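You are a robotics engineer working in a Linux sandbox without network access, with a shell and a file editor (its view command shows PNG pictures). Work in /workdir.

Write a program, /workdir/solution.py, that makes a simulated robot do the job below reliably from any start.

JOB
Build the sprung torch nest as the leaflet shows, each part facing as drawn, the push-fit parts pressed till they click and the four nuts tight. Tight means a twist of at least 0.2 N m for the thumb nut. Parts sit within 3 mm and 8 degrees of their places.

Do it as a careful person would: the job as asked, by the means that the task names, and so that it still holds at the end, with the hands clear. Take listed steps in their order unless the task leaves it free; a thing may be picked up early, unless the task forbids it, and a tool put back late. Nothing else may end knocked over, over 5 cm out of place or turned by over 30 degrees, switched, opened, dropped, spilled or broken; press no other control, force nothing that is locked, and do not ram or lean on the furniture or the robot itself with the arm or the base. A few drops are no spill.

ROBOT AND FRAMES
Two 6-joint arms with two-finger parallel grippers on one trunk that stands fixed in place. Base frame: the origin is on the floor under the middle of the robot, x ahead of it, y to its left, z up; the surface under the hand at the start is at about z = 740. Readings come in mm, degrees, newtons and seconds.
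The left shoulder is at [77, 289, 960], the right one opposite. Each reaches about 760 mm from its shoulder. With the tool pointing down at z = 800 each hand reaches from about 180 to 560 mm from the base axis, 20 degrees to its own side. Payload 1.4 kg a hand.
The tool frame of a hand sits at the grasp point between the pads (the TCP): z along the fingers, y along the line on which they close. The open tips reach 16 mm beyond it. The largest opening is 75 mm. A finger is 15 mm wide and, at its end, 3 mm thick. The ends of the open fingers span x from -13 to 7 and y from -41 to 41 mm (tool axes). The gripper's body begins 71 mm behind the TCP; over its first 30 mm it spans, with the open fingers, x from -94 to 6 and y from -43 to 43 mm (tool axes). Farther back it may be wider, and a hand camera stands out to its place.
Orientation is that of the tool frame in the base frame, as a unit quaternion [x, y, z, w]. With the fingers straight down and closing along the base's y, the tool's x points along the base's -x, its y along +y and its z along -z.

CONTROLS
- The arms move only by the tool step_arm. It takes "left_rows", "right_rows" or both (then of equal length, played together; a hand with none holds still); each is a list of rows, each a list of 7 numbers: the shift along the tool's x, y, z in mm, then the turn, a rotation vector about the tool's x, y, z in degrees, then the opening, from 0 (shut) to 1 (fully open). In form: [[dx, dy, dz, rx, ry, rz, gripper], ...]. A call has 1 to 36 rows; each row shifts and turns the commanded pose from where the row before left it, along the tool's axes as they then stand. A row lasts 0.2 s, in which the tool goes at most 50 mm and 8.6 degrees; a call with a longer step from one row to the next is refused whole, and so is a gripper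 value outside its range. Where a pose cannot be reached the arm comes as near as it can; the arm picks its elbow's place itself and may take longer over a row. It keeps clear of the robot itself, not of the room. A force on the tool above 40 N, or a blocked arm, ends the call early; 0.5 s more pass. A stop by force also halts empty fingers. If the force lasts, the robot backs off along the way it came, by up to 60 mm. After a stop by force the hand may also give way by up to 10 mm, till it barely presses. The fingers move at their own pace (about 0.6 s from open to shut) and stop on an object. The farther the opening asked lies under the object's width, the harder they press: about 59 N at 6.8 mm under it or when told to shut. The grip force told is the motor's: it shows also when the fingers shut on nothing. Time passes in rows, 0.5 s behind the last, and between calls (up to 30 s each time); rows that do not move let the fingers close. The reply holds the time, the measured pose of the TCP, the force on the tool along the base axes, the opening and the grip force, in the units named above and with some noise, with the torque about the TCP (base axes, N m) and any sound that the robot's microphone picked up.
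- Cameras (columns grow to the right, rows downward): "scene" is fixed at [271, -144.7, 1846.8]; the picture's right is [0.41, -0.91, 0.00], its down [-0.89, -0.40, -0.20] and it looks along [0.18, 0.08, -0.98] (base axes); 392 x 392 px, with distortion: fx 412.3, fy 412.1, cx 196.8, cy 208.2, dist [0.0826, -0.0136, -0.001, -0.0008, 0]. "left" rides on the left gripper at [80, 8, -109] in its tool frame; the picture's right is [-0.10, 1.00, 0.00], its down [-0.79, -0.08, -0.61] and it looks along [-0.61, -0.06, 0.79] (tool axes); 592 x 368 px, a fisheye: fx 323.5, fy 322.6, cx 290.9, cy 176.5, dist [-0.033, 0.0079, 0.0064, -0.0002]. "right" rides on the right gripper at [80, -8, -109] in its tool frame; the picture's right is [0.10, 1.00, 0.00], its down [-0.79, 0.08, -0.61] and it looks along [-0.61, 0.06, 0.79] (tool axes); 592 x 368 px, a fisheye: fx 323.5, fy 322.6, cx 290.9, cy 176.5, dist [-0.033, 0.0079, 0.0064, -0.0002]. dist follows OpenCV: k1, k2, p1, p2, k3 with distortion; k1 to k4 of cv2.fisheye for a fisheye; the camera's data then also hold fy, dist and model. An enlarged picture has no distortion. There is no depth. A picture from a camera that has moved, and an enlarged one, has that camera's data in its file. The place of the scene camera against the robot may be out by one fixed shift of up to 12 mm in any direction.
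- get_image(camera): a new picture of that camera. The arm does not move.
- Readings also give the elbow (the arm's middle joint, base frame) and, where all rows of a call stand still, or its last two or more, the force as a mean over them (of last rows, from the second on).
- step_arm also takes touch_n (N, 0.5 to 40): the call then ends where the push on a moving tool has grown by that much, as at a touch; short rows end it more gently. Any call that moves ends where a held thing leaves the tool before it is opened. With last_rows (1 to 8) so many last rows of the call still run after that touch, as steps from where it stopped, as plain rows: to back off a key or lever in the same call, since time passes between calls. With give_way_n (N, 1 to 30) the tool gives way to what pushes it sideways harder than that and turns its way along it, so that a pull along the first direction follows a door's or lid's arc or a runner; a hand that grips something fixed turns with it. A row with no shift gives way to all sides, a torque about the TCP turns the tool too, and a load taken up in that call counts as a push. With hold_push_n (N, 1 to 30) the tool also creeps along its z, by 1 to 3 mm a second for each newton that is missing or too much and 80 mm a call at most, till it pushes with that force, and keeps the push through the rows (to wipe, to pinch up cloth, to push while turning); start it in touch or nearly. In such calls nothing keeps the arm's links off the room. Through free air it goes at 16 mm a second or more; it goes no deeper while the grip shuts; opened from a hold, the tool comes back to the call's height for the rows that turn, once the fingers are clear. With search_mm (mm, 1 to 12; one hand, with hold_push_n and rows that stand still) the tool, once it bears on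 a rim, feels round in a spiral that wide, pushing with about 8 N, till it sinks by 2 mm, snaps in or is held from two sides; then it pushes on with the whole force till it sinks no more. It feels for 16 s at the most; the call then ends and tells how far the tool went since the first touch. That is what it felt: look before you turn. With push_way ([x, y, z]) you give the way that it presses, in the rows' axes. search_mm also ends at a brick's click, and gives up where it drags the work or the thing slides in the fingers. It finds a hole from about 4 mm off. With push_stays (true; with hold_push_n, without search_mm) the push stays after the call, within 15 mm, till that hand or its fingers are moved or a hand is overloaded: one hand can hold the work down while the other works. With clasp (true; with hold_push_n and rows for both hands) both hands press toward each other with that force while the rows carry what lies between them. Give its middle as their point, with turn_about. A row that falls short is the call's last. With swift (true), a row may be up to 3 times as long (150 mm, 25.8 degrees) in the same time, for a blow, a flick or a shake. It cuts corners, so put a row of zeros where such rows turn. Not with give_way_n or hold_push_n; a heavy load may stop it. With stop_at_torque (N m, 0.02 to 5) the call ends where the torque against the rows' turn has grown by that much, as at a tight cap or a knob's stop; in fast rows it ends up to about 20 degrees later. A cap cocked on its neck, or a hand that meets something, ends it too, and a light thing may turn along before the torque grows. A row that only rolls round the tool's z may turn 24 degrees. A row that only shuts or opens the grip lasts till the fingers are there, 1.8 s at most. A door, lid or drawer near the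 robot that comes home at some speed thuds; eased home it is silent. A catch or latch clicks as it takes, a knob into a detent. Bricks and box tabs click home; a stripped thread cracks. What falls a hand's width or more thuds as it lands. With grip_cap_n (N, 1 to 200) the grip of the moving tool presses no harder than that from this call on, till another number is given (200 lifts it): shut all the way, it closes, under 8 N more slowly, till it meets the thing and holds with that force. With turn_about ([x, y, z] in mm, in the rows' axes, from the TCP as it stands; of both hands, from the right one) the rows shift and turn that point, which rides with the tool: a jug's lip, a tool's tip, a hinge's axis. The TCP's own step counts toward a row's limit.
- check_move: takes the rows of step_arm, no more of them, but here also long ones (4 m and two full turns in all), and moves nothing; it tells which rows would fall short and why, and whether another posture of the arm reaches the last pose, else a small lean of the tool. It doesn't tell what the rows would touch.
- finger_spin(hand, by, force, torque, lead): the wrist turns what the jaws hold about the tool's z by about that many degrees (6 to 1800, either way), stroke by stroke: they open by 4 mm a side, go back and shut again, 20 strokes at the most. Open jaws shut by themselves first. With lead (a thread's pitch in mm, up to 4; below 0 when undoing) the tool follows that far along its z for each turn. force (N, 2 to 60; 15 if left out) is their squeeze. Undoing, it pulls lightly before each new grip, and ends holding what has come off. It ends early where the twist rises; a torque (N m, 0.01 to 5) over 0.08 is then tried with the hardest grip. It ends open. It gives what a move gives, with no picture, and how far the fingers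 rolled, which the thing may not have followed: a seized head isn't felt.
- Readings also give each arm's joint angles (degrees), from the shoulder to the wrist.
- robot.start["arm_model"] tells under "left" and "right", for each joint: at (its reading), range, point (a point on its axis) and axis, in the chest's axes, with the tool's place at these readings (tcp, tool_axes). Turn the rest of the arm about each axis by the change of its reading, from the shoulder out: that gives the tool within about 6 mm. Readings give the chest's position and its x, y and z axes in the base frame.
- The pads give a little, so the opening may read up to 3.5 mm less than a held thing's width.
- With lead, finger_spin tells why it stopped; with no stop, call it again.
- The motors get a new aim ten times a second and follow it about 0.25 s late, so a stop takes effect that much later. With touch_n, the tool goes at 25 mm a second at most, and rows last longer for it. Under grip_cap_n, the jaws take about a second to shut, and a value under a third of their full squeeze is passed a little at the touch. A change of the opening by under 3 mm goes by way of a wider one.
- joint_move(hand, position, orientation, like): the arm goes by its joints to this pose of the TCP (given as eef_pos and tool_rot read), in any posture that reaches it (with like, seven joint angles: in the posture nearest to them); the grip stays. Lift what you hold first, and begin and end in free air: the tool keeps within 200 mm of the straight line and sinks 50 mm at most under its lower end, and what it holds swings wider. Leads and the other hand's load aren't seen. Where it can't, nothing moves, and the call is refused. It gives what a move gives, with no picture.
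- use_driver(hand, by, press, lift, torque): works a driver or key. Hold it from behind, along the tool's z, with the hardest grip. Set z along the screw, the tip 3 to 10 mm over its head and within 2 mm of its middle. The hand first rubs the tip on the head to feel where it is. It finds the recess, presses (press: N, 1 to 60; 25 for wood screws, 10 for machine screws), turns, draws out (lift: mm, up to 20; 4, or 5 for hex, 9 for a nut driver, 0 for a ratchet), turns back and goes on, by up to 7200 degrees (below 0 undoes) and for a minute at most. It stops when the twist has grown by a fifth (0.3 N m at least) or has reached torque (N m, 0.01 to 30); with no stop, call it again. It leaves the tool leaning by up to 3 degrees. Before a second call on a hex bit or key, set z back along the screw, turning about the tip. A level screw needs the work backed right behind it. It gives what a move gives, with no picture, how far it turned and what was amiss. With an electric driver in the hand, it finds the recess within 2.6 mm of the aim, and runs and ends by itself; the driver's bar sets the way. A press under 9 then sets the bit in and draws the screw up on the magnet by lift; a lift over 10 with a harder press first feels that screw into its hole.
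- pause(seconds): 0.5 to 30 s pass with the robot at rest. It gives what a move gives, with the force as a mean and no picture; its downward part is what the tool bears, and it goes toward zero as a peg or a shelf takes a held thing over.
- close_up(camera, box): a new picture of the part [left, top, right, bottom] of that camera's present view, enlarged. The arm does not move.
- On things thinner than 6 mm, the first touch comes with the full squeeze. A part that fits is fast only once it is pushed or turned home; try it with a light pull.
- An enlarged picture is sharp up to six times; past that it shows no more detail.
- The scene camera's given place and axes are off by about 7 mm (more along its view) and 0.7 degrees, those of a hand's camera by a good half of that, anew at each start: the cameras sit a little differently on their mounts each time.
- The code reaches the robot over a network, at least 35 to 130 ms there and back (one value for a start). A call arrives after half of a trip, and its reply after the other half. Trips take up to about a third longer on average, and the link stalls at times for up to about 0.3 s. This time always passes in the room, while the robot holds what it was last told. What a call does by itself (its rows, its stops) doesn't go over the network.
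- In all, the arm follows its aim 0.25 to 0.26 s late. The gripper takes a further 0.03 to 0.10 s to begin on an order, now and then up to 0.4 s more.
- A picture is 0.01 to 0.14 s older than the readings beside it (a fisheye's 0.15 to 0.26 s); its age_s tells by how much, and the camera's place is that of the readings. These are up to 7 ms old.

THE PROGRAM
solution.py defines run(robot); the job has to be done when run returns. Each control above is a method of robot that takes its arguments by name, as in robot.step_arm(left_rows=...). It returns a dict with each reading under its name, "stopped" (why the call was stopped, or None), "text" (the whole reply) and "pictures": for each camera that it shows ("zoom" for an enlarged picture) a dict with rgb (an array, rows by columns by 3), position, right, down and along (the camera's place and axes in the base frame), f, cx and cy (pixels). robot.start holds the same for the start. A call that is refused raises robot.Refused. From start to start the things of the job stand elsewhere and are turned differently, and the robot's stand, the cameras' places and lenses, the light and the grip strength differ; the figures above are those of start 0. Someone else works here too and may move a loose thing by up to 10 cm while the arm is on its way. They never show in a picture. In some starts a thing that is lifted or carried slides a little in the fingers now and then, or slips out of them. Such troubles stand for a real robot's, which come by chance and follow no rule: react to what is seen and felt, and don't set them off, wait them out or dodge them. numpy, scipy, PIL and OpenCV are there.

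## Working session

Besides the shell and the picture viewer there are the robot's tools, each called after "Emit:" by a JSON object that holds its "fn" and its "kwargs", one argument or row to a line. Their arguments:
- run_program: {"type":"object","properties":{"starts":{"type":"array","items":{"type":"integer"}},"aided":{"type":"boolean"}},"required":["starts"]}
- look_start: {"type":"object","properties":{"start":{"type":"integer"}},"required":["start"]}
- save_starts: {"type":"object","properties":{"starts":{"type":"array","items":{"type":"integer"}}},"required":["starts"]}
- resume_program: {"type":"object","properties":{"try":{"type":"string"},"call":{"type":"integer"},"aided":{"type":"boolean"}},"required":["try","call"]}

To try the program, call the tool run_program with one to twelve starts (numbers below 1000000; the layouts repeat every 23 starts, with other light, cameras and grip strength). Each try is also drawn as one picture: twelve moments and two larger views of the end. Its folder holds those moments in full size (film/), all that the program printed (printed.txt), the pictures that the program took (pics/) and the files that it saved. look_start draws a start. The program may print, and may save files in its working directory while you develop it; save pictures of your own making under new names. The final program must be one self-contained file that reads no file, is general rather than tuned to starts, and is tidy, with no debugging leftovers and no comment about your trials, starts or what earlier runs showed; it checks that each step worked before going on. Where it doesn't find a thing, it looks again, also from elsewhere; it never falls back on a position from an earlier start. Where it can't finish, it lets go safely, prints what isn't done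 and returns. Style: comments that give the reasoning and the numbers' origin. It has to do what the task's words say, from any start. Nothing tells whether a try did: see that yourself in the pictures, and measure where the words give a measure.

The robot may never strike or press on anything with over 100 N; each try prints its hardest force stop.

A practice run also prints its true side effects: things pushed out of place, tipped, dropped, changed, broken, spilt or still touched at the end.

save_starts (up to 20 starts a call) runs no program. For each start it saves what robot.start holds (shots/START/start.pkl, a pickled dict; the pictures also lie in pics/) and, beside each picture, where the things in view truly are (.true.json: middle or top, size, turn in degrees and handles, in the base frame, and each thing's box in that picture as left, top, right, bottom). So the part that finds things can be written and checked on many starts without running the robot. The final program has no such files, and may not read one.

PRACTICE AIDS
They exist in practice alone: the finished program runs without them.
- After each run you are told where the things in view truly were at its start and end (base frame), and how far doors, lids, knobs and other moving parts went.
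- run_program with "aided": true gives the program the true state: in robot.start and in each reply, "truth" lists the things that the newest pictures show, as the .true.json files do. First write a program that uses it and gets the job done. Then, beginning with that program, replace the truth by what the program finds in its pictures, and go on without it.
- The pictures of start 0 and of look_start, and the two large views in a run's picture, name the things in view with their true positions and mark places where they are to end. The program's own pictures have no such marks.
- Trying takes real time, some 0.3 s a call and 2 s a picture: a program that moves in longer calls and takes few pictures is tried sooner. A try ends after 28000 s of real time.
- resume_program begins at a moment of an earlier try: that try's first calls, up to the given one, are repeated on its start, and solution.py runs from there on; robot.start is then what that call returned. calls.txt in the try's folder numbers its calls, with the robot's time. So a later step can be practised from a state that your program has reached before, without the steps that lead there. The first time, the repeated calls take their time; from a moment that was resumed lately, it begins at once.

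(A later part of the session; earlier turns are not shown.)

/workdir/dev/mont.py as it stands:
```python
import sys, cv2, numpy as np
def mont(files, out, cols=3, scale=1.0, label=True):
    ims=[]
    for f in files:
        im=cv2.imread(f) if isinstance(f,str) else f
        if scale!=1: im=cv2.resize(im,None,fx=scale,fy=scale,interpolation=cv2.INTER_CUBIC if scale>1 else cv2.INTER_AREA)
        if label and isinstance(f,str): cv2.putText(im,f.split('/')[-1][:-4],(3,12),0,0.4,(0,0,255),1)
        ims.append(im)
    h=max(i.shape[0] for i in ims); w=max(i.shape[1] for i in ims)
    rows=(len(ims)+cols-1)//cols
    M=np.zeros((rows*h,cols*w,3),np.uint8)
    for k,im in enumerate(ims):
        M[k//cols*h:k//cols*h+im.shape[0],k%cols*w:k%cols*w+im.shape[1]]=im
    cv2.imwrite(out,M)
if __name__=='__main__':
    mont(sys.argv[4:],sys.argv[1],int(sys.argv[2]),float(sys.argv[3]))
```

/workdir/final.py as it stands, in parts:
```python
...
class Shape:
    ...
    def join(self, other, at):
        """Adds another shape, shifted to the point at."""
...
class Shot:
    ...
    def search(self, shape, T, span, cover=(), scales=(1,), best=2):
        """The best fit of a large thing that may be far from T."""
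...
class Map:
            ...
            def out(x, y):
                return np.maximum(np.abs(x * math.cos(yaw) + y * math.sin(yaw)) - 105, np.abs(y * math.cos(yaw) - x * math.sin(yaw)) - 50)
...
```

```bash
cd /workdir/dev; P=/workdir/runs/055_start70/pics; python3 mont.py /workdir/v/a.png 4 0.55 $P/1176_zoom.png $P/1179_zoom.png $P/1184_zoom.png $P/1187_zoom.png $P/1190_zoom.png $P/1202_zoom.png $P/1305_zoom.png $P/1323_zoom.png; grep -n "leg tube" -A28 /workdir/runs/042_start1/out.txt | cut -c1-200 | head -60; grep -h "leg tube" /workdir/runs/042*/out.txt /workdir/runs/052*/out.txt | cut -c1-170; sed -n 60,140p ../src/25_parts.py
```

```text
[1296 2277s r3704 c230] leg tube right last (442,-283) h-98 t18 q[  4  34  86  62  18 101] (513,-104) h64 t18 q[ 23  47  49  67 -11 -42]
[1149 2101s r3411 c185] leg tube right [ 525. -300.] (763,-435) h-32 t70 q[-6 80 22 13 24 11] (519,-290) h-60 t70 q[18 41 90 23 67 60]
[1176 2142s r3456 c190] leg tube right [ 525. -300.] (764,-435) h-32 t70 q[-6 80 20 13 24 11] (519,-290) h-60 t70 q[18 41 90 23 67 60]
[1206 2186s r3499 c197] leg tube right [ 525. -300.] (764,-435) h-22 t70 q[-8 76 29  7 13  6] (518,-291) h-50 t70 q[ 17  37 103  -4  60  40]
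[1224 2222s r3538 c200] leg tube right last (524,-305) h97 t25 q[  -4   56   47   85  -25 -101] (541,-60) h9 t25 q[27 55 37 66  7 17]
[1252 2280s r3662 c207] leg tube right last (540,-62) h31 t30 q[25 48 52 53 -3 -4] (541,-62) h29 t30 q[26 48 52 53 -2 -2]
[25 60s r157 c25] leg tube right [300.  75.] (720,-182) h15 t53 q[10 69 37 19 -5 -2] (295,67) h60 t53 q[ 56  26 120 -22  -4  -1]
[1166 2061s r3375 c198] leg tube right [ 450. -100.] (678,-205) h27 t45 q[  6  60  48  27 -16 -14] (442,-99) h-10 t45 q[ 36  27 107  10  30  38]
[1181 2093s r3421 c204] leg tube right last (451,-104) h120 t30 q[ 21  46  65  73 -30 -99] (574,-99) h5 t30 q[23 49 49 52  8 17]
[1336 2465s r3929 c259] leg tube right [ 450. -225.] (687,-364) h-46 t50 q[ 1 68 34 39 33 33] (444,-232) h50 t50 q[ -1  22 120   2 -38 -40]
[1354 2498s r3992 c262] leg tube right last (449,-219) h-79 t35 q[ 20  40  79  69  33 100] (570,-18) h42 t35 q[ 27  54  42  50 -10 -13]
[1171 2123s r3408 c197] leg tube right [ 500. -300.] (497,-332) h-85 t25 q[ 0 42 73 60 25 84] (497,-302) h30 t25 q[ -2  33  89  34 -13 -30]
[1186 2154s r3438 c199] leg tube right last (488,-297) h-38 t30 q[ 5 30 95 29 20 38] (548,-27) h43 t30 q[ 29  51  46  51  -7 -13]
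[1028 1886s r3084 c178] leg tube right [ 575. -350.] (636,-458) h-44 t45 q[-11  55  58  26  22  25] (567,-351) h10 t45 q[ -9  36  94   6 -14 -13]
[1049 1920s r3129 c182] leg tube right last (568,-347) h-61 t25 q[-3 52 55 59 20 56] (532,-111) h68 t25 q[ 19  46  53  63 -19 -45]
[1297 2230s r3565 c215] leg tube right [ 575. -350.] (590,-418) h-58 t35 q[-8 52 57 43 26 44] (570,-353) h30 t35 q[-10  43  74  32 -22 -35]
[1312 2258s r3610 c218] leg tube right last (566,-346) h-40 t35 q[-1 42 76 30 21 34] (594,-66) h34 t35 q[ 23  51  46  44  -7 -10]
[28 67s r181 c28] leg tube right [300.  75.] (656,-122) h15 t40 q[17 63 41 34  0 -1] (297,69) h60 t40 q[ 57  26 108   4  -3  -5]
[1127 2136s r3362 c215] leg tube left last (299,76) h-131 t30 q[-34  25 101  56  32 102] (525,-6) h-9 t30 q[-35  54  40  57 -11 -18]
[1118 2115s r3443 c194] leg tube right [300.  25.] (656,-314) h-35 t45 q[ 3 58 51 32 25 29] (297,18) h70 t45 q[ 48  20 122  -5 -17 -16]
[1140 2157s r3486 c197] leg tube left last (297,25) h-89 t30 q[-44  20 111  26  22  40] (551,1) h-27 t30 q[-31  56  37  56  -1  -4]
[1134 2031s r2994 c110] leg tube right [300.  25.] (632,-255) h-22 t50 q[10 51 70 14 25 20] (298,16) h80 t50 q[ 45  22 122  -8 -25 -27]
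[1149 2060s r3024 c112] leg tube left last (305,28) h-120 t30 q[-42  26  99  44  30  79] (535,-8) h-21 t30 q[-35  53  42  52  -7  -9]
[1304 2245s r3448 c121] leg tube right last (626,-336) h-40 t35 q[ 1 63 37 56 21 35] (553,-62) h59 t35 q[ 22  53  43  60 -21 -32]
[1260 2079s r3293 c108] leg tube right [ 500. -250.] (698,-386) h-37 t53 q[-3 68 37 28 24 25] (491,-248) h-10 t53 q[ 11  27 118 -15  14  16]
[1275 2107s r3322 c109] leg tube right last (493,-253) h101 t25 q[  2  48  62  76 -27 -97] (506,-115) h-31 t25 q[25 45 55 67 18 55]
[1082 1933s r2853 c101] leg tube right [ 550. -350.] (630,-396) h-15 t30 q[-9 59 44 43  3 11] (546,-352) h30 t30 q[-10  41  75  35 -19 -30]
[1100 1960s r2879 c103] leg tube right last (545,-349) h-51 t18 q[-5 49 58 55 13 50] (492,-116) h77 t18 q[ 23  42  57  65 -15 -47]
[1066 1899s r3019 c100] leg tube right [300. -75.] (464,-249) h-46 t10 q[ 6 39 76 56  8 52] (300,-75) h90 t10 q[ 45  25 100  46  -7 -44]
[1081 1928s r3050 c101] leg tube left last (293,-75) h-78 t30 q[-57  31  94  22   9  22] (531,-5) h-30 t30 q[-34  51  46  49  -3   0]
[1416 2348s r3417 c113] leg tube right last (443,-322) h-15 t35 q[ -1  17 120   8   9  14] (580,-24) h27 t35 q[29 51 47 44  2  4]
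[1095 2000s r2981 c100] leg tube right last (400,-248) h28 t30 q[  7  14 120  17 -11 -22] (548,-10) h29 t30 q[32 54 40 55  0 -1]
[1097 2004s r2985 c100] leg tube right last (394,-255) h28 t30 q[  5  13 121  18 -12 -23] (548,-10) h29 t30 q[32 54 40 55  0 -1]
[1098 2004s r2987 c101] leg tube right last (405,-246) h28 t30 q[  7  15 119  18 -11 -21] (548,-10) h29 t30 q[32 54 40 55  0 -1]
    s = Shape().drum(9.5, 0, SPRING_LENGTH, weight=0.3).circle(9.5, 0.3)
    return s.circle(9.45, SPRING_LENGTH).circle(4.8, SPRING_LENGTH, weight=2)


def bush_shape():
    s = Shape().drum(11, 8, 15.2).drum(5.95, 1.2, 8, weight=0.5)
    return s.circle(10.5, 16).circle(11, 8).circle(4.22, 15.55).circle(4.8, 0, weight=0.5)


def nut_shape():
    s = Shape().drum(13.2, 6, 14.3).drum(8, 0.3, 5.4)
    return s.circle(12.46, 15).circle(12.9, 5.4).circle(8, 0).circle(4.36, 15, weight=2)


def ring_shape():
    return Shape().sleeve(22.6, 28, 18).circle(28, 18).circle(28, 0).circle(24.47, 18).circle(22.8, 1.4, weight=0.5)


def tube_shape():
    return Shape().sleeve(17.6, 20.9, TUBE_TOP, weight=0.5).circle(20.9, TUBE_TOP).circle(20.9, 0).circle(17.6, TUBE_TOP)


# The first eleven tilts suit any carry. The others go with a grasp high up on the part, which only
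# fetches it from far out or from behind the nest, where a degree decides whether the camera clears.
TILTS = np.array([-10, 0, 10, 18, 25, 30, 35, 40, 45, 50, 53, 35, 38, 41, 44, 47, 50, 52, 54, 56, 60, 70, 80])
FETCH = np.arange(len(TILTS))[:, None] > 10
HEADINGS = np.arange(0, 360, 10)
PINCH = np.array([2.0, 0, 13])          # this point of the tool lies on a held part's axis


def grasp(low, heading, tilt):
    """The tool's pose in a part's frame, with the lowest corner of a fingertip at the height low."""
    R = attitude(heading, tilt)
    drop = -((np.array([[7, 0, 16], [-6.5, 0, 16]]) - PINCH) @ R.T)[:, 2].min()
    return pose(UP * (low + drop) - R @ PINCH, R)


class Kind:
    """A sort of part.
    hue: its colour's direction from the bench's in degrees (see likeness), None for white.
    spots, level: where the leaflet puts it, in the base's frame.
    depth: how far above that level it first meets its post or socket.
    width: between the pads; one number for a round part, else two, for a grasp across its x and its y.
    lows: how far the fingertips stay above its underside, to clear the socket's rim, and when fetching.
    leeway: how much lower they may be and still clear that rim, and how much higher and still hold.
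    faced: whether the leaflet says which way it faces."""

    def __init__(self, name, shape, hue, spots, level, depth, width, lows, leeway, faced=False, clicks=False):
        self.name, self.shape, self.hue, self.depth = name, shape, hue, depth
        self.leeway, self.faced, self.clicks = leeway, faced, clicks
        self.seats = [pose((x, y, level)) for x, y in spots]
        self.round = np.isscalar(width)
        self.widths = np.array([width if self.round else np.nan if h % 90 else width[int(h % 180 == 0)] for h in HEADINGS], float)
        self.unsure = np.zeros(len(HEADINGS))       # a cost for the headings of grasps that hold less well
        self.grasps = np.array([[grasp(lows[int(fetch)], h, t) for h in HEADINGS] for t, fetch in zip(TILTS, FETCH[:, 0])])
        skin = np.vstack(shape.skins)
        self.radius, self.height = np.hypot(skin[:, 0], skin[:, 1]).max(), skin[:, 2].max()


MIDDLE, RESTING = [(0, 0)], DECK + SPRING_LENGTH
UPPER_DECK = RESTING + PLATE_THICKNESS
BASE = base_shape()
SWITCH = Kind("limit switch", switch_shape(), -155, MIDDLE, DECK, POCKET_TOP - DECK, (28, 14), (11, 12.5), (3.5, 2.5), faced=True, clicks=True)
BUFFER = Kind("stop buffer", buffer_shape(), -50, PINS, DECK, PIN_TOP - DECK, 18, (8, 17), (6, 8), clicks=True)
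RED = Kind("red spring", spring_shape(), 0, [p for p in POSTS if p[0] < 0], DECK, POST_TOP - DECK, 19, (10, 22), (6, 8))
BLUE = Kind("blue spring", spring_shape(), 115, [p for p in POSTS if p[0] > 0], DECK, POST_TOP - DECK, 19, (10, 22), (6, 8))
PLATE = Kind("plate", plate_shape(), None, MIDDLE, RESTING, POST_TOP - RESTING, (33.4, 52), (8.3, 8.3), (3, 1), faced=True)
PLATE.grasps[:, HEADINGS % 180 == 0, 2, 3] -= 4            # lengthwise, the pads hold its waist and not its socket
BUSH = Kind("guide bush", bush_shape(), None, POSTS, RESTING, POST_TOP - RESTING, 22, (9.3, 10.5), (2, 1))
NUT = Kind("thumb nut", nut_shape(), -73, POSTS, POST_TOP - 6, 6, 26, (6, 9.5), (4.5, 2.5))       # as it sits before the thread takes it
SENSOR = Kind("sensor", sensor_shape(), -83, MIDDLE, UPPER_DECK, 6, (27, 49), (10.5, 12), (4, 2), faced=True, clicks=True)
SENSOR.grasps[:, HEADINGS % 180 == 0, 1, 3] -= 4.2         # lengthwise, one pad bears on the connector's end
for box, spare in ((SWITCH, (3, 7)), (SENSOR, (7, 12))):    # to fetch a box, it does to pinch its near end
    box.grasps[..., :3, 3] += unit(box.grasps[..., :3, 0] * [1, 1, 0]) * (FETCH * np.where(HEADINGS % 180, *spare))[..., None]
SENSOR.unsure = PLATE.unsure = 3 * (HEADINGS % 180 == 0)
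RING = Kind("ring", ring_shape(), 174, [(52, 0)], UPPER_DECK, 7, 56, (8, 12), (5, 4), clicks=True)
# Held at half height, the tube's foot shows in the picture.
TUBE = Kind("tube", tube_shape(), None, [(-52, 0)], UPPER_DECK, 13, 42, (52, 80), (8, 8), faced=True, clicks=True)
LEAFLET = [SWITCH, BUFFER, RED, BLUE, PLATE, BUSH, NUT, SENSOR, RING, TUBE]      # the order of its steps
POCKET = Kind("base's pocket", socket(Shape(), 17.27, 10.32, 0, 7), None, MIDDLE, DECK, 7, (34.5, 20.6), (3, 3), (3, 1))    # a handle for the base
NUT_HOME, PITCH = RESTING + 16, 1.25         # the nut ends on its bush; M8 threadgrep: /workdir/runs/042_start1/out.txt: No such file or directory
```

View /workdir/v/a.png

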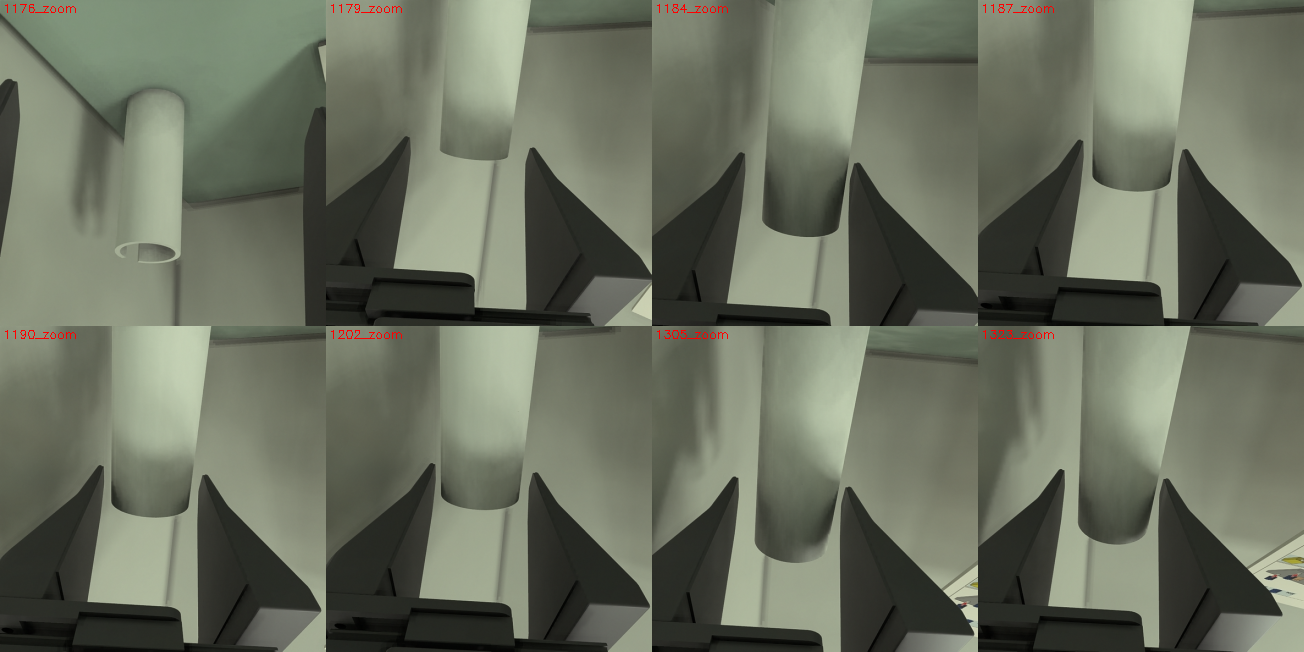

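```bash
cd /workdir/runs; ls | grep "^04[2]"; f=$(grep -l "leg tube right.*(763,-435)" 042*/out.txt); echo $f; grep -n "leg tube" -A60 $f | cut -c1-170 | head -75; grep -h "Trouble" 042*/out.txt 044*/out.txt 052*/out.txt | sed 's/[0-9.]\+ mm/N mm/' | sort | uniq -c | sort -rn
```

```text
042_start46
042_start47
042_start48
042_start49
042_start50
042_start51
042_start52
042_start53
042_start54
042_start55
042_start56
042_start57
042_start47/out.txt
779:[1149 2101s r3411 c185] leg tube right [ 525. -300.] (763,-435) h-32 t70 q[-6 80 22 13 24 11] (519,-290) h-60 t70 q[18 41 90 23 67 60]
780-[1151 2108s r3416 c185] locate tube [0.9] [0.35 0.39 0.31] z -1.1 yaw 28 lean 0.5
781-[1155 2114s r3424 c185] in hand tube 0.86 [ 0.9 -2.4  0.5  0.2  0.4 -0. ]
782-[1155 2114s r3424 c185]   at grasp [ 2.4 -1.  -2.5  0.4  0.1 -0.1] [-3.31  0.81 -1.45]
783-[1158 2117s r3429 c186] in hand tube 0.86 [ 0.8  0.8  0.1  0.2  0.3 -0. ]
784-[1158 2117s r3429 c186]   at grasp [-0.9 -2.8 -0.9  0.3 -0.6  0.2] [-1.9  -2.17  1.26]
785-[1161 2120s r3432 c186] in hand tube 0.85 [-0.2  0.4 -0.1  0.2  0.3  0. ]
786-[1161 2120s r3432 c186]   at grasp [-1.6 -2.3 -0.2  0.3 -1.   0.4] [-0.86 -2.19  1.79]
787-[1164 2123s r3436 c186] in hand tube 0.88 [-0.   0.3  0.2  0.2  0.4 -0. ]
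788-[1164 2123s r3436 c186]   at grasp [-1.1 -1.9  0.2  0.1 -1.1  0.4] [-0.48 -1.96  1.16]
789-[1167 2126s r3440 c187] in hand tube 0.88 [ 0.3  0.1 -0.1  0.2  0.3 -0. ]
790-[1167 2126s r3440 c187]   at grasp [-0.9 -2.   0.1  0.1 -1.1  0.4] [-0.62 -1.99  1.03]
791-[1170 2129s r3443 c187] in hand tube 0.9 [-0.7  0.1  0.2  0.3  0.4 -0. ]
792-[1170 2129s r3443 c187]   at grasp [-1.4 -1.7  0.4  0.1 -1.2  0.4] [-0.09 -1.94  1.47]
793-Trouble with the tube: the fingers do not come to the tube
794-[1175 2142s r3452 c188] locate tube [0.79 0.79 0.79] [-0.79 -1.19 -0.23] z -0.6 yaw 28 lean 0.3
795-[1176 2142s r3454 c188] slot 28 31.7 7.0
796:[1176 2142s r3456 c190] leg tube right [ 525. -300.] (764,-435) h-32 t70 q[-6 80 20 13 24 11] (519,-290) h-60 t70 q[18 41 90 23 67 60]
797-[1178 2149s r3461 c191] locate tube [0.87] [-0.09  0.39  0.01] z -0.6 yaw 28 lean 0.4
798-[1182 2155s r3465 c191] in hand tube 0.87 [ 1.7 -0.3  0.2  0.2  0.3 -0. ]
799-[1182 2155s r3465 c191]   at grasp [ 0.9 -2.2 -2.7  0.4  0.3 -0.2] [-3.66 -0.45  0.04]
800-[1185 2158s r3469 c191] in hand tube 0.96 [-1.   0.7 -0.3  0.3  0.5  0. ]
801-[1185 2158s r3469 c191]   at grasp [-5.7 -0.4 -0.8  0.2 -1.3  0.5] [ 0.93 -1.11  5.89]
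802-[1188 2161s r3472 c191] in hand tube 0.93 [-0.2  0.3  0.2  0.3  0.5  0. ]
803-[1188 2161s r3472 c192]   at grasp [-2.3 -0.6 -0.9 -0.  -0.8  0.1] [-0.26 -0.54  2.63]
804-[1191 2164s r3475 c192] in hand tube 0.92 [-0.2 -0.7  0.1  0.3  0.5 -0. ]
805-[1191 2164s r3475 c192]   at grasp [-3.1 -0.3 -0.5  0.  -1.3  0.3] [ 0.51 -0.62  3.36]
806-[1194 2167s r3478 c192] in hand tube 0.92 [ 0.7  0.5 -0.1  0.3  0.5 -0. ]
807-[1194 2167s r3478 c192]   at grasp [-2.1 -0.4 -0.5 -0.  -1.2  0.2] [ 0.11 -0.48  2.4 ]
808-[1197 2170s r3481 c193] in hand tube 0.91 [-0.2 -0.2  0.3  0.2  0.4 -0. ]
809-[1197 2170s r3481 c193]   at grasp [-0.7 -0.6 -0.7 -0.  -1.1  0.2] [-0.52 -0.36  1.12]
810-Trouble with the tube: the fingers do not come to the tube
811-[1202 2182s r3490 c194] locate tube [0.8 0.8 0.8] [-0.53 -0.37  0.07] z -0.2 yaw 28 lean 0.3
812-[1203 2182s r3492 c194] slot 28 27.9 10.9
813-[1205 2186s r3495 c195] locate tube [0.79 0.79 0.79] [ 1.07  1.62 -0.61] z -0.8 yaw 28 lean 0.5
814-[1206 2186s r3497 c195] slot 28 53.2 16.4
815:[1206 2186s r3499 c197] leg tube right [ 525. -300.] (764,-435) h-22 t70 q[-8 76 29  7 13  6] (518,-291) h-50 t70 q[ 17  37 103  -4  60  40]
816-[1208 2195s r3505 c197] locate tube [0.99] [-1.24 -0.51 -0.07] z -0.9 yaw 28 lean 0.4
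817-[1212 2201s r3510 c198] in hand tube 0.98 [ 0.3 -0.4  0.4  0.2  0.5  0. ]
818-[1212 2201s r3510 c198]   at grasp [ 5.2 -1.7 -1.3  0.5  0.6 -0.2] [-3.48 -0.51 -4.55]
819-[1215 2204s r3513 c198] in hand tube 0.98 [-0.6 -0.5  0.2  0.1  0.4  0. ]
820-[1215 2204s r3513 c198]   at grasp [ 1.4 -0.7 -0.4  0.3 -0.9  0.1] [-1.02 -0.46 -0.98]
821-[1216 2206s r3515 c198]   width 40.4 (np.float64(42.0), np.float64(42.0))
822-[1218 2212s r3524 c198] in hand tube 0.77 [ 1.1 -0.1  0.2  0.3 -0.1 -0. ]
823-[1219 2214s r3526 c198]   put down [-0.7  0.6 -0.1 -0.4 -0.  -0.6]
824-[1223 2222s r3536 c200] locate tube [0.82 0.48 0.67] [-1.17 -1.52 -2.02] z -2.0 yaw -1 lean 0.3
825-[1224 2222s r3538 c200] slot 357 72.2 9.2
826:[1224 2222s r3538 c200] leg tube right last (524,-305) h97 t25 q[  -4   56   47   85  -25 -101] (541,-60) h9 t25 q[27 55 37 66  7 17]
827-[1226 2230s r3545 c200] locate tube [0.87] [-0.81  0.83  0.27] z -1.8 yaw -3 lean 0.4
828-[1230 2235s r3551 c201] in hand tube 0.71 [ 0.7  1.6  0.5  0.   0.1 -0. ]
829-[1230 2235s r3551 c201]   at grasp [ 1.4 -0.4 -0.7  0.3 -0.   0.1] [ 0.64 -1.46  0.07]
830-[1231 2237s r3553 c201]   width 40.6 (np.float64(42.0), np.float64(42.0))
831-[1235 2246s r3571 c201] in hand tube 0.75 [-0.6 -0.8 -0.4 -0.6  0.1  0. ]
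832-[1235 2246s r3572 c202] sight 0.66 [-0.5  0.3  0.1 -0.1  0.3 -0.1]
833-[1235 2246s r3572 c202]   surprise 2 [-0. -0.  0. -0.  0.  0.]
834-[1235 2246s r3572 c202]   seen [ 1.4 -0.3 35.9 -1.  -0.6 -0.1] clear 22.9 []
835-[1239 2252s r3582 c203] in hand tube 0.72 [-0.   0.  -0.  -0.1 -0.1  0. ]
836-[1239 2252s r3583 c204] sight 0.66 [ 0.3 -0.6  0.5 -0.2  0.1 -0.1]
837-[1239 2252s r3583 c204]   surprise 2 [-0.  -0.1  0.  -0.1  0.  -0. ]
838-[1239 2252s r3583 c204]   seen [-0.6  2.3 17.9 -0.5 -0.5 -0. ] clear 4.9 []
839-[1239 2252s r3583 c204]   peck
840-[1240 2262s r3615 c204]   heard: snap
841-[1243 2263s r3625 c205] in hand tube 0.73 [-0.1  0.4  0.4  0.6  0.1  0. ]
842-[1243 2263s r3626 c206] sight 0.73 [-0.  -0.1 -0.9  0.  -0.   0.2]
843-[1243 2263s r3627 c206]   surprise 2 [-0.  0. -0.  0. -0.  0.]
844-[1243 2263s r3627 c206]   seen [ 0.1 -0.2  0.7 -1.9 -1.2 -0.1] clear -12.3 ['snap']
845-[1243 2263s r3627 c206]   SEATED tube [ 0.1 -0.2  0.7 -1.9 -1.2 -0.1] ['snap']
846-Trouble with the tube: the right arm fell short
847-[1251 2280s r3660 c207] locate tube [0.84 0.84 0.84] [-0.75  0.51  0.12] z 55.8 yaw -91 lean 0.1
848-[1252 2280s r3662 c207] slot 271 108.8 13.1
849:[1252 2280s r3662 c207] leg tube right last (540,-62) h31 t30 q[25 48 52 53 -3 -4] (541,-62) h29 t30 q[26 48 52 53 -2 -2]
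850-[1254 2284s r3666 c208] locate tube [0.87] [0.18 0.96 0.47] z 56.3 yaw -89 lean 0.2
851-[1258 2289s r3674 c208] in hand tube 0.98 [ 0.5  0.1 -0.9 -0.3  0.1  0. ]
852-[1258 2289s r3674 c208]   at grasp [ 1.2  0.  -0.2  0.1  0.   0.1] [-0.93 -0.58 -0.43]
853-[1259 2291s r3680 c208]   width 40.5 (np.float64(42.0), np.float64(42.0))
     14 Trouble with the plate: the fingers closed on N mm, not on the plate
     14     raise Trouble(f"many tries did not fit the {kind.name}")
     13 Trouble with the thumb nut: no hand can bring the thumb nut to its place
     11 Trouble with the guide bush: the guide bush lies out of reach
      9 Trouble while clearing up: there is no room to put down the plate
      8 Trouble with the limit switch: the thumb nut lies out of reach
      7 Trouble with the thumb nut: the thumb nut lies out of reach
      7 Trouble with the plate: the plate is not where it should be
      7 Trouble with the limit switch: the limit switch lies out of reach
      7 Trouble with the limit switch: the limit switch is not where it should be
      7 Trouble with the limit switch: no hand can bring the limit switch to its place
      6 Trouble with the thumb nut: no thumb nut is to be seen
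      6 Trouble with the stop buffer: no hand can bring the stop buffer to its place
      6 Trouble with the sensor: the right arm fell short
      6 Trouble with the guide bush: the fingers do not come to the guide bush
      4 core.Trouble: many tries did not fit the thumb nut
      4 core.Trouble: many tries did not fit the plate
      4 Trouble with the stop buffer: the stop buffer is not where it should be
      4 Trouble with the plate: the thumb nut lies out of reach
      4 Trouble with the limit switch: the fingers do not come to the limit switch
      4 Trouble with the blue spring: the thumb nut lies out of reach
      3 core.Trouble: many tries did not fit the limit switch
      3 Trouble with the thumb nut: the thumb nut is not where it should be
      3 Trouble with the guide bush: the guide bush is not where it should be
      2 Trouble with the tube: the fingers do not come to the tube
      2 Trouble with the thumb nut: the fingers do not come to the thumb nut
      2 Trouble with the stop buffer: the fingers do not come to the stop buffer
      2 Trouble with the limit switch: the nest is not where it was
      2 Trouble with the limit switch: the fingers do not come to the thumb nut
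      2 Trouble with the limit switch: the fingers do not come to the sensor
      2 Trouble with the blue spring: the fingers do not come to the blue spring
      1 core.Trouble: many tries did not fit the stop buffer
      1 core.Trouble: many tries did not fit the sensor
      1 core.Trouble: many tries did not fit the guide bush
      1 Trouble with the tube: the right arm fell short
      1 Trouble with the thumb nut: the fingers closed on N mm, not on the thumb nut
      1 Trouble with the thumb nut: stopped in row 4 (right hand): the force on the tool passed its limit at 40 N (the readings are from after the stop); the commanded pose is now the measured one
      1 Trouble with the stop buffer: the stop buffer stands -N mm above its seat and has not clicked
      1 Trouble with the stop buffer: the stop buffer is not as it was between the fingers
      1 Trouble with the stop buffer: the right arm fell short
      1 Trouble with the stop buffer: stopped in row 21 (right hand): the arm was blocked; the commanded pose is now the measured one
      1 Trouble with the sensor: stopped in row 18 (right hand): the arm was blocked (arm near the robot's body); the commanded pose is now the measured one
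      1 Trouble with the red spring: the red spring is not where it should be
      1 Trouble with the plate: the nest is not where it was
      1 Trouble with the plate: the fingers do not come to the plate
      1 Trouble with the plate: stopped in row 9 (left hand): the held thing left the tool; the commanded pose is now the measured one
      1 Trouble with the plate: stopped in row 24 (right hand): the held thing left the tool; the commanded pose is now the measured one
      1 Trouble with the plate: stopped in row 22 (left hand): the held thing left the tool; the commanded pose is now the measured one
      1 Trouble with the plate: stopped in row 11 (right hand): the held thing left the tool; the commanded pose is now the measured one
      1 Trouble with the plate: stopped in row 10 (left hand): the held thing left the tool; the commanded pose is now the measured one
      1 Trouble with the limit switch: the sensor is not where it should be
      1 Trouble with the limit switch: stopped in row 15 (right hand): the held thing left the tool; the commanded pose is now the measured one
      1 Trouble with the blue spring: the blue spring is not where it should be
```

```bash
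cd /workdir/dev; cat t40.py | head -30; cat ../src/40_kin.py; cat /workdir/runs/055_start70/pics/1184_zoom.json
```

```text
from harness import *
def ld(run,which='survey'):
    return load(sorted(glob.glob('/workdir/runs/%s/ck_*%s.pkl'%(run,which)))[0],None)
if __name__=='__main__':
    job=ld('052_start65'); a=job.arms[1]; print(a.links.foot,a.links.lengths,a.links.tcp)
    rs=np.arange(600,860,1.0)
    for z in (12,25,59,87,100,125):
        out=[]
        for t in (40,50,56,60,65,70,80,90):
            R=attitude(0,t); Ts=np.array([pose(np.r_[a.links.foot[0]+r,a.links.foot[1],TABLE+z]-R@PINCH,R) for r in rs])
            ok=Links.room(a.links.solve(Ts))>2; out.append(rs[ok].max() if ok.any() else 0)
        print(z,out)
    for run in sorted(glob.glob('/workdir/runs/052_*')+glob.glob('/workdir/runs/042_*')):
        run=run.split('/')[-1]; job=ld(run); b=job.bench
        far=sorted(((round(float(b.outreach(t.T[:3,3]))),t.kind.name,t) for t in b.things),key=lambda x:-x[0])[:3]
        print(run,[(r,n,round(float(b.hardship(t)),1)) for r,n,t in far],'tube',b.loose(TUBE)[0].T[:2,3], 'shift',job.belief.x[9:12],job.belief.x[33:36])
# ---------------------------------------------------------------- arm geometry

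def spin(axis, a):
    """Rotation matrices about one coordinate axis for an array of angles."""
    i, j = (axis + 1) % 3, (axis + 2) % 3
    R = np.zeros(np.shape(a) + (3, 3))
    R[..., axis, axis] = 1
    R[..., i, i] = R[..., j, j] = np.cos(a)
    R[..., j, i] = np.sin(a)
    R[..., i, j] = -R[..., j, i]
    return R


class Links:
    """An arm in closed form, with its lengths taken from the robot's own arm model. The joints are
    swivel, shoulder, elbow (0 when straight), wrist pitch, wrist yaw and roll, in radians."""
    # The stated ranges (the bent forearm moves two of them by 14 degrees) less 4 degrees for friction.
    # The swivel stays over the bench; the elbow is neither straight nor folded against the trunk.
    LOW = np.radians([-75, -60, 10, -70, -84, -114])
    HIGH = np.radians([75, 110, 135, 98, 84, 114])

    def __init__(self, model, chest):
        P = np.array(model["point"])[[0, 1, 3, 4, 5, 6]] + chest
        A = unit(np.array(model["axis"])[[0, 1, 3, 4, 5, 6]])
        self.foot = np.r_[P[0, :2], P[1, 2]]
        wrist = P[5] + A[5] * ((P[4] - P[5]) @ A[5])        # where the last two axes cross

        def across(v):
            return norm(v - A[1] * (v @ A[1]))
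        self.lengths = np.array([across(P[1] - self.foot), across(P[2] - P[1]), across(P[3] - P[2]), across(wrist - P[3])])
        self.tcp = np.array(model["tool_axes"]) @ (np.array(model["tcp"]) + chest - wrist)

    def chain(self, q):
        """The tool's pose and its Jacobian (mm and radians a radian, base axes)."""
        swivel = spin(2, q[0])
        slopes = np.r_[math.pi / 2, np.cumsum(q[1:4])]
        P = self.foot + np.cumsum(self.lengths[:, None] * np.c_[np.sin(slopes), np.zeros(4), np.cos(slopes)], 0) @ swivel.T
        pitched = swivel @ spin(1, slopes[3])
        R = pitched @ spin(0, q[4]) @ spin(2, q[5])
        p = P[3] + R @ self.tcp
        axes = np.array([UP, *[swivel[:, 1]] * 3, pitched[:, 0], R[:, 2]])
        return pose(p, R), np.vstack([np.cross(axes, p - np.array([self.foot, *P, P[3]])).T, axes.T])

    def solve(self, T):
        """Joints for an array of poses; out of reach, the elbow comes out negative."""
        W = T[..., :3, 3] - T[..., :3, :3] @ self.tcp - self.foot
        swivel = np.arctan2(W[..., 1], W[..., 0])
        Q = spin(2, -swivel) @ T[..., :3, :3]
        slope = np.arctan2(Q[..., 0, 2], Q[..., 2, 2]) % (2 * math.pi)
        l0, l1, l2, l3 = self.lengths
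        r, z = np.hypot(W[..., 0], W[..., 1]) - l0 - l3 * np.sin(slope), W[..., 2] - l3 * np.cos(slope)
        bend = (r * r + z * z - l1 * l1 - l2 * l2) / (2 * l1 * l2)
        elbow = np.arccos(np.clip(bend, -1, 1))
        shoulder = np.arctan2(r, z) - np.arctan2(l2 * np.sin(elbow), l1 + l2 * np.cos(elbow))
        return np.stack([swivel, shoulder, np.where(bend > 1, 1 - bend, elbow), slope - shoulder - elbow,
                         -np.arcsin(np.clip(Q[..., 1, 2], -1, 1)), np.arctan2(Q[..., 1, 0], Q[..., 1, 1])], -1)

    @classmethod
    def room(cls, q):
        """Degrees left to the nearest joint limit."""
        return np.degrees(np.minimum(q - cls.LOW, cls.HIGH - q).min(-1))

    @classmethod
    def confine(cls, q):
        """The nearest joints within range. Where the elbow can stretch no more, the hand stays short but keeps its lean."""
        lack, slack = cls.LOW[2] - np.clip(q[..., 2:3], 0, cls.LOW[2]), np.radians([3, 3, 0, 3, 3, 3])
        return np.clip(q - lack * [0, 0.5, 0, 0.5, 0, 0], cls.LOW - slack, cls.HIGH + slack)


class Belief:
    """A Kalman filter for where the hands truly are. Each arm has 24 unknowns: joint offsets, sag
    of the three pitch joints, a shift of the whole arm, the camera's seat, and a remainder that
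    holds only near the present posture. The last three unknowns are the nest base's place."""
    OFFSET, SAG, SHIFT, SEAT, REST = slice(0, 6), slice(6, 9), slice(9, 12), slice(12, 18), slice(18, 24)
    SPREAD = np.r_[np.radians([0.5, 0.7, 0.7, 3, 2, 2, 0.5, 0.5, 0.5]), [12] * 3,
                   [5] * 3, np.radians([0.3] * 3), [1.0] * 3, np.radians([0.2] * 3)]
    LOOSE = np.array([60.0, 60.0, 0.3])        # how little is known of a base that is newly found

    def __init__(self):
        self.x = np.zeros(51)
        self.P = np.diag(np.r_[self.SPREAD, self.SPREAD, self.LOOSE] ** 2)

    def base(self, x=None):
        x = self.x if x is None else x
        return pose((x[48], x[49], TABLE), yaw=math.degrees(x[50]))

    def put_base(self, B, spread):
        self.x[48:] = B[0, 3], B[1, 3], math.radians(yaw_of(B))
        self.P[48:], self.P[:, 48:] = 0, 0
        self.P[48:, 48:] = np.diag(np.square(spread))

    def loosen(self, mm, degrees):
        """The base may have been pushed by about so much."""
        self.P[48:, 48:] += np.diag([mm, mm, math.radians(degrees)]) ** 2

    def fade(self, arm, angle):
        """The remainder is forgotten as the joints travel; 0.6 rad is about a hand's width of travel.
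        Even the least move stirs the play in the gears."""
        i = np.arange(18, 24) + arm.first
        keep = 0.85 * math.exp(-angle / 0.6)
        self.x[i] *= keep
        self.P[i] *= keep
        self.P[:, i] *= keep
        self.P[i, i] += (1 - keep ** 2) * self.SPREAD[self.REST] ** 2

    def learn(self, predict, fit, gate=40.0):
        """Takes in a fit whose pose predict(x) should give. False if it is too unlikely."""
        x = self.x.copy()
        noise = np.linalg.inv(fit.info + np.eye(6) * 1e-4) + np.diag([0.1] * 3 + [5e-4] * 3) ** 2
        for _ in range(3):
            r = six(inv(fit.T) @ predict(x))
            H = np.stack([(six(inv(fit.T) @ predict(x + 1e-5 * e)) - r) / 1e-5 for e in np.eye(51)], 1)
            miss = -r - H @ (self.x - x)
            S = H @ self.P @ H.T + noise
            K = np.linalg.solve(S, H @ self.P).T
            x = self.x + K @ miss
            if np.abs(r[:3]).max() < 3:
                break
        self.surprise = float(miss @ np.linalg.solve(S, miss))
        if self.surprise > gate:
            return False
        self.x, self.P = x, self.P - K @ S @ K.T
        return True


class Limb:
    """An arm's geometry with the errors that the belief holds for it."""

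    def __init__(self, side, start, belief):
        self.side, self.belief, self.first = side, belief, 0 if side == "left" else 24
        self.links = Links(start["arm_model"][side], np.array(start["chest position"]))
        self.seat = inv(self.read_pose(start)) @ View(start["pictures"][side]).given
        self.q = self.links.solve(self.read_pose(start))

    def read_pose(self, reply):
        return pose(reply[self.side + "_eef_pos"], Rotation.from_quat(reply[self.side + "_tool_rot"]).as_matrix())

    def errors(self, x=None):
        return (self.belief.x if x is None else x)[self.first:self.first + 24]

    @staticmethod
    def slant(q, e):
        """Joint errors at q: the offsets, and sag by how level the link behind each joint lies."""
        d = np.broadcast_to(e[Belief.OFFSET], q.shape).copy()
        d[..., 1:4] += e[Belief.SAG] * np.sin(np.cumsum(q[..., 1:4], -1))
        return d

    def tool(self, q=None, x=None):
        """The tool's true pose at these joint readings."""
        q, e = self.q if q is None else q, self.errors(x)
        return shifted(self.links.chain(q + self.slant(q, e))[0], e[Belief.SHIFT]) @ nudge(e[Belief.REST])

    def mount(self, x=None):
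        return self.seat @ nudge(self.errors(x)[Belief.SEAT])

    def camera(self, x=None):
        return self.tool(x=x) @ self.mount(x)

    def joints(self, T):
        """The joint readings that put the tool truly at T (an array of poses)."""
        e = self.errors()
        T = T @ inv(nudge(e[Belief.REST]))
        T[..., :3, 3] -= e[Belief.SHIFT]
        q = self.links.solve(T)
        return q - self.slant(q - self.slant(q, e), e)
{"position": [648.3, -371.2, 788.7], "right": [0.5002, 0.8606, -0.0958], "down": [-0.179, 0.211, 0.9609], "along": [0.8473, -0.4635, 0.2596], "f": 502.5, "cx": 263.8, "cy": 351.6, "age_s": 0.223}
```

```bash
cd /workdir/runs; python3 - <<'E'
import glob,re,numpy as np,collections
seqs=[]
for f in sorted(glob.glob('042*/out.txt')+glob.glob('044*/out.txt')+glob.glob('052*/out.txt')):
    cur=[];leg=''
    for l in open(f):
        if '] leg ' in l: leg=l.strip()
        m=re.search(r'at grasp \[.*\] \[(.*)\]',l)
        if m: cur.append([float(x) for x in m[1].split()])
        elif ('width' in l or 'Trouble' in l) and cur: seqs.append((f[:11],leg,cur,'Trouble' in l)); cur=[]
print(len(seqs),sorted(collections.Counter(len(s[2]) for s in seqs).items()))
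A=np.array([s[2][0] for s in seqs]); print(A.mean(0),A.std(0),np.percentile(A,[1,5,95,99],axis=0))
for s in seqs:
    if len(s[2])>=5 or abs(s[2][0][1])>5: print(s[0],s[1].split('] leg')[1][:85],'FAIL' if s[3] else '',' '.join('(%.0f %.1f %.1f)'%tuple(x) for x in s[2]))
E
```

```text
694 [(1, 484), (2, 112), (3, 45), (4, 18), (5, 8), (6, 19), (7, 8)]
[-0.05168588 -0.09557637  0.31445245] [1.4164711  1.43168696 1.50333009] [[-4.051  -3.9549 -4.2549]
 [-2.18   -2.39   -1.915 ]
 [ 2.1605  2.137   2.617 ]
 [ 3.6712  3.1312  4.1463]]
042_start47  blue spring left [450.  50.] (638,-13) h-50 t50 q[-25  70  41  18  19  16] (442,54)   (-0 0.1 2.3) (2 -1.1 2.4) (-2 1.1 -2.5) (2 -0.6 2.1) (-1 0.6 -1.6)
042_start47  thumb nut right last (287,-270) h-80 t35 q[ 21  21 125  45  34 105] (574,-29) h29 t3 FAIL (-4 2.2 0.1) (-3 2.7 0.0) (-2 2.8 0.2) (-2 1.7 0.3) (-1 2.3 0.3) (-0 2.2 0.7)
042_start47  tube right [ 525. -300.] (763,-435) h-32 t70 q[-6 80 22 13 24 11] (519,-290) h-60 t7 FAIL (-3 0.8 -1.4) (-2 -2.2 1.3) (-1 -2.2 1.8) (-0 -2.0 1.2) (-1 -2.0 1.0) (-0 -1.9 1.5)
042_start47  tube right [ 525. -300.] (764,-435) h-32 t70 q[-6 80 20 13 24 11] (519,-290) h-60 t7 FAIL (-4 -0.5 0.0) (1 -1.1 5.9) (-0 -0.5 2.6) (1 -0.6 3.4) (0 -0.5 2.4) (-1 -0.4 1.1)
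042_start48  sensor right [ 300. -125.] (716,-113) h39 t53 q[ 12  84  14  29 -22 -15] (297,-135)  FAIL (-2 0.4 0.3) (2 2.3 -6.1) (-3 1.6 -6.3) (-0 0.8 -2.0) (-2 -0.2 -4.4) (-4 -0.5 -10.0)
042_start48  sensor right [ 300. -125.] (690,-45) h36 t50 q[ 20  82  16  30 -13  -9] (297,-134) h FAIL (1 -1.8 5.8) (2 -1.4 -1.1) (-1 -1.4 -6.2) (-2 -1.4 -10.4) (-2 -0.8 -9.9) (-3 -0.9 -10.1)
042_start48  thumb nut left [575. 250.] (687,26) h-60 t56 q[-18  91  -2  38  32  31] (565,252) h- FAIL (-6 4.3 0.9) (2 1.3 5.3) (-1 0.3 -3.7) (-0 -0.3 1.6) (-1 0.0 -3.5) (0 -0.2 -3.1)
042_start48  limit switch right [475. -50.] (700,-314) h-64 t53 q[  8  89 -17  66  48  62] (466,- FAIL (5 0.7 4.2) (2 0.6 5.7) (1 0.2 1.8) (1 0.2 4.4) (0 -0.2 3.5) (1 -0.1 2.4)
042_start48  stop buffer right last (583,-115) h30 t30 q[19 57 53 38 -6 -8] (583,-115) h30 t30 q[ FAIL (-0 -1.6 -2.1) (0 -1.4 -1.8) (-0 -1.1 -2.1) (-0 -0.1 -2.1) (-1 -0.2 -2.3) (-2 -0.4 -2.0)
042_start49  red spring right last (440,136) h50 t35 q[49 58 57 28 -2  1] (610,-71) h25 t35 q[22   (-0 0.9 1.5) (1 0.4 1.6) (1 0.3 1.5) (1 -0.4 1.0) (1 -0.5 0.2)
042_start49  guide bush right last (332,-458) h-90 t35 q[-20  22 122  22  32  67] (610,-70) h26 t FAIL (-1 6.7 2.0) (-1 6.8 1.4) (-1 6.8 1.1) (-1 6.8 0.5) (-1 6.8 0.5) (-1 6.8 -0.0)
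042_start49  guide bush right last (337,-465) h-90 t35 q[-21  23 121  21  32  66] (610,-70) h26 t FAIL (-2 6.3 2.0) (-2 6.4 1.7) (-2 6.4 1.2) (-2 6.4 1.0) (-2 6.2 0.9) (-2 6.2 0.9)
042_start50  blue spring right last (337,-66) h40 t25 q[ 40  27 113  16  -1  -1] (520,-146) h13 t  (2 1.6 2.0) (1 0.3 1.1) (1 0.1 1.1) (0 1.1 1.2) (-1 -0.8 0.3)
042_start51  limit switch right [ 550. -250.] (677,-102) h35 t45 q[ 15  71  35  27 -15 -15] (542, FAIL (-1 -2.0 -3.8) (-1 -1.7 -6.4) (-2 -0.9 -7.4) (-2 -0.9 -8.1) (-1 -0.4 -4.1) (-1 -0.3 -4.5)
042_start52  sensor right [450. 150.] (687,-34) h45 t47 q[ 20  89  -2  44 -18 -19] (443,146) h30   (-5 -1.1 -6.8) (-1 0.7 -5.4) (-3 -0.0 -5.4) (-2 0.6 -3.8) (-2 0.6 -1.4)
042_start54  limit switch right [375.  75.] (401,103) h110 t25 q[ 48  60  49  55 -23 -59] (371,74 FAIL (2 -0.8 -2.3) (-1 -1.3 -2.3) (0 -0.0 -3.1) (-1 -1.6 -2.9) (-1 -0.8 -4.0) (-1 -1.0 -4.1)
042_start54  thumb nut right [500.  75.] (676,-104) h60 t50 q[ 11  75  30  32 -37 -35] (493,69) h FAIL (-0 0.5 10.0) (-4 -0.6 -3.0) (2 -0.2 7.5) (0 0.1 2.5) (3 -0.1 10.5) (-8 -2.5 -5.5)
042_start54  thumb nut right last (495,70) h40 t30 q[41 59 54 32 -1  2] (576,-21) h30 t30 q[29 57  (3 2.7 1.9) (1 1.1 1.6) (1 0.8 1.7) (2 1.1 1.7) (1 0.2 1.0)
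042_start55  thumb nut right [ 500. -350.] (713,-202) h10 t44 q[ 8 75 29 29 -1 -2] (493,-349) h-1 FAIL (2 0.2 3.0) (-0 0.1 1.7) (1 -0.3 2.0) (1 -0.3 3.3) (-1 -0.5 -3.7) (-2 -0.5 -5.3)
042_start55  limit switch right last (508,19) h105 t30 q[ 31  71  27  69 -29 -72] (597,-117) h4 t FAIL (3 1.2 4.4) (-1 -0.8 -4.1) (0 -0.6 -3.0) (2 -0.1 1.1) (-0 -0.6 -2.6) (0 -0.3 -4.7)
042_start56  thumb nut right last (384,-268) h-40 t35 q[ 14  22 124   9  27  47] (557,25) h31 t35  (-4 2.2 -1.6) (3 2.8 1.9) (-4 1.4 -1.4) (0 1.4 1.2) (0 1.2 0.2)
042_start57  thumb nut right [ 550. -325.] (660,-49) h10 t45 q[24 74 32 30  9 10] (542,-325) h-0   (-1 -0.6 -4.3) (-2 -1.3 -5.2) (-1 -0.9 -5.5) (-3 -1.3 -5.1) (0 0.1 -1.3)
042_start57  thumb nut right last (314,-242) h-70 t40 q[ 28  25 121  42  38 100] (588,25) h33 t40 FAIL (-2 0.2 1.1) (-1 0.2 1.0) (-1 -0.3 1.1) (-1 0.2 1.6) (-3 -0.5 0.4) (-3 -0.3 1.0)
042_start57  thumb nut right last (316,-243) h-70 t40 q[ 28  25 121  42  38 100] (588,25) h33 t40  (-2 -0.6 -1.5) (2 1.2 2.0) (1 1.3 1.4) (-0 0.3 1.1) (-1 0.4 0.9)
044_start15  sensor right last (445,54) h78 t30 q[ 39  57  56  48 -19 -35] (552,-110) h0 t30 q[23  (3 -5.5 -4.4) (1 0.6 -2.3)
044_start17  blue spring right last (508,-76) h-40 t35 q[33 60 52 60 34 65] (605,-162) h16 t35 q[ FAIL (-0 -4.4 -0.2) (5 -2.1 0.8) (4 -2.5 0.2) (5 -1.8 0.6) (5 -1.8 0.7) (4 -2.1 0.6) (5 -1.9 1.2)
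044_start17  blue spring right last (455,199) h60 t45 q[ 49  74  31  35  -7 -11] (670,-167) h6 t4 FAIL (3 -4.3 3.1) (0 11.0 15.6) (0 10.8 15.6) (0 10.0 15.3) (0 9.6 15.3) (0 9.9 15.4) (-0 10.3 15.8)
044_start17  plate right last (292,76) h61 t50 q[ 55  36 116 -19  -3  -7] (642,-78) h-5 t50 q[25  FAIL (2 -3.1 2.6) (3 1.8 3.5) (3 1.7 2.4) (3 0.6 0.6) (3 0.9 0.9) (2 2.0 1.9) (3 1.2 1.2)
044_start18  plate left [525.  75.] (638,98) h-1 t40 q[-21  67  42  30 -11 -14] (519,72) h30 t40   (-2 1.2 3.0) (0 2.8 2.3) (0 3.4 2.8) (0 3.1 1.4) (-0 3.1 1.4) (-1 2.6 0.6)
044_start19  stop buffer left [ 550. -175.] (770,234) h-20 t60 q[-3 84 18 19 14 10] (542,-168) h- FAIL (0 -4.6 0.5) (2 -8.2 1.2) (4 1.7 9.1) (4 1.5 9.2) (4 2.4 9.2) (3 2.8 8.3) (3 2.7 8.0)
044_start22  guide bush left last (632,64) h-40 t35 q[-21  75  24  49   8  12] (582,30) h-31 t35   (-2 -2.6 -1.5) (-0 3.0 1.1) (0 3.5 3.7) (-2 -4.3 -8.1) (-2 -3.7 -8.3) (-1 -1.7 -6.3)
052_start66  guide bush right last (593,-212) h50 t30 q[  7  60  51  44 -20 -39] (498,23) h40 t30  (-3 -2.8 1.8) (-4 2.4 2.8) (-2 2.1 1.8) (-2 4.3 3.2) (-2 3.3 2.1) (-1 1.5 -1.5)
052_start67  guide bush right last (644,-405) h-60 t40 q[-4 67 41 45 34 51] (587,21) h37 t40 q[32 FAIL (3 -3.9 3.2) (3 -4.1 2.5) (4 -4.1 0.1) (4 -4.1 -0.1) (4 -4.2 -0.6) (3 -4.5 -1.6) (4 -4.6 -1.6)
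052_start67  guide bush right last (644,-404) h-40 t40 q[-6 60 56 27 23 30] (587,21) h47 t40 q[ 3 FAIL (5 -6.4 3.1) (6 -4.3 1.1) (6 -3.9 1.0) (6 -3.3 0.2) (5 -3.5 0.1) (6 -2.8 -0.4) (6 -2.8 -0.4)
052_start67  guide bush right last (648,-403) h-40 t40 q[-6 61 54 28 23 30] (587,21) h47 t40 q[ 3 FAIL (6 -2.8 0.9) (6 -3.0 0.9) (6 -3.0 0.9) (6 -3.0 0.5) (6 -2.6 0.2) (6 -2.7 0.2) (6 -2.6 -0.2)
052_start67  guide bush right last (648,-405) h-20 t40 q[-8 58 61 20  9 12] (587,21) h47 t40 q[ 3 FAIL (4 -2.7 -3.4) (4 -2.4 -3.6) (4 -2.0 -3.7) (4 -2.3 -3.6) (4 -2.1 -3.7) (4 -1.9 -3.8) (4 -2.0 -3.7)
```

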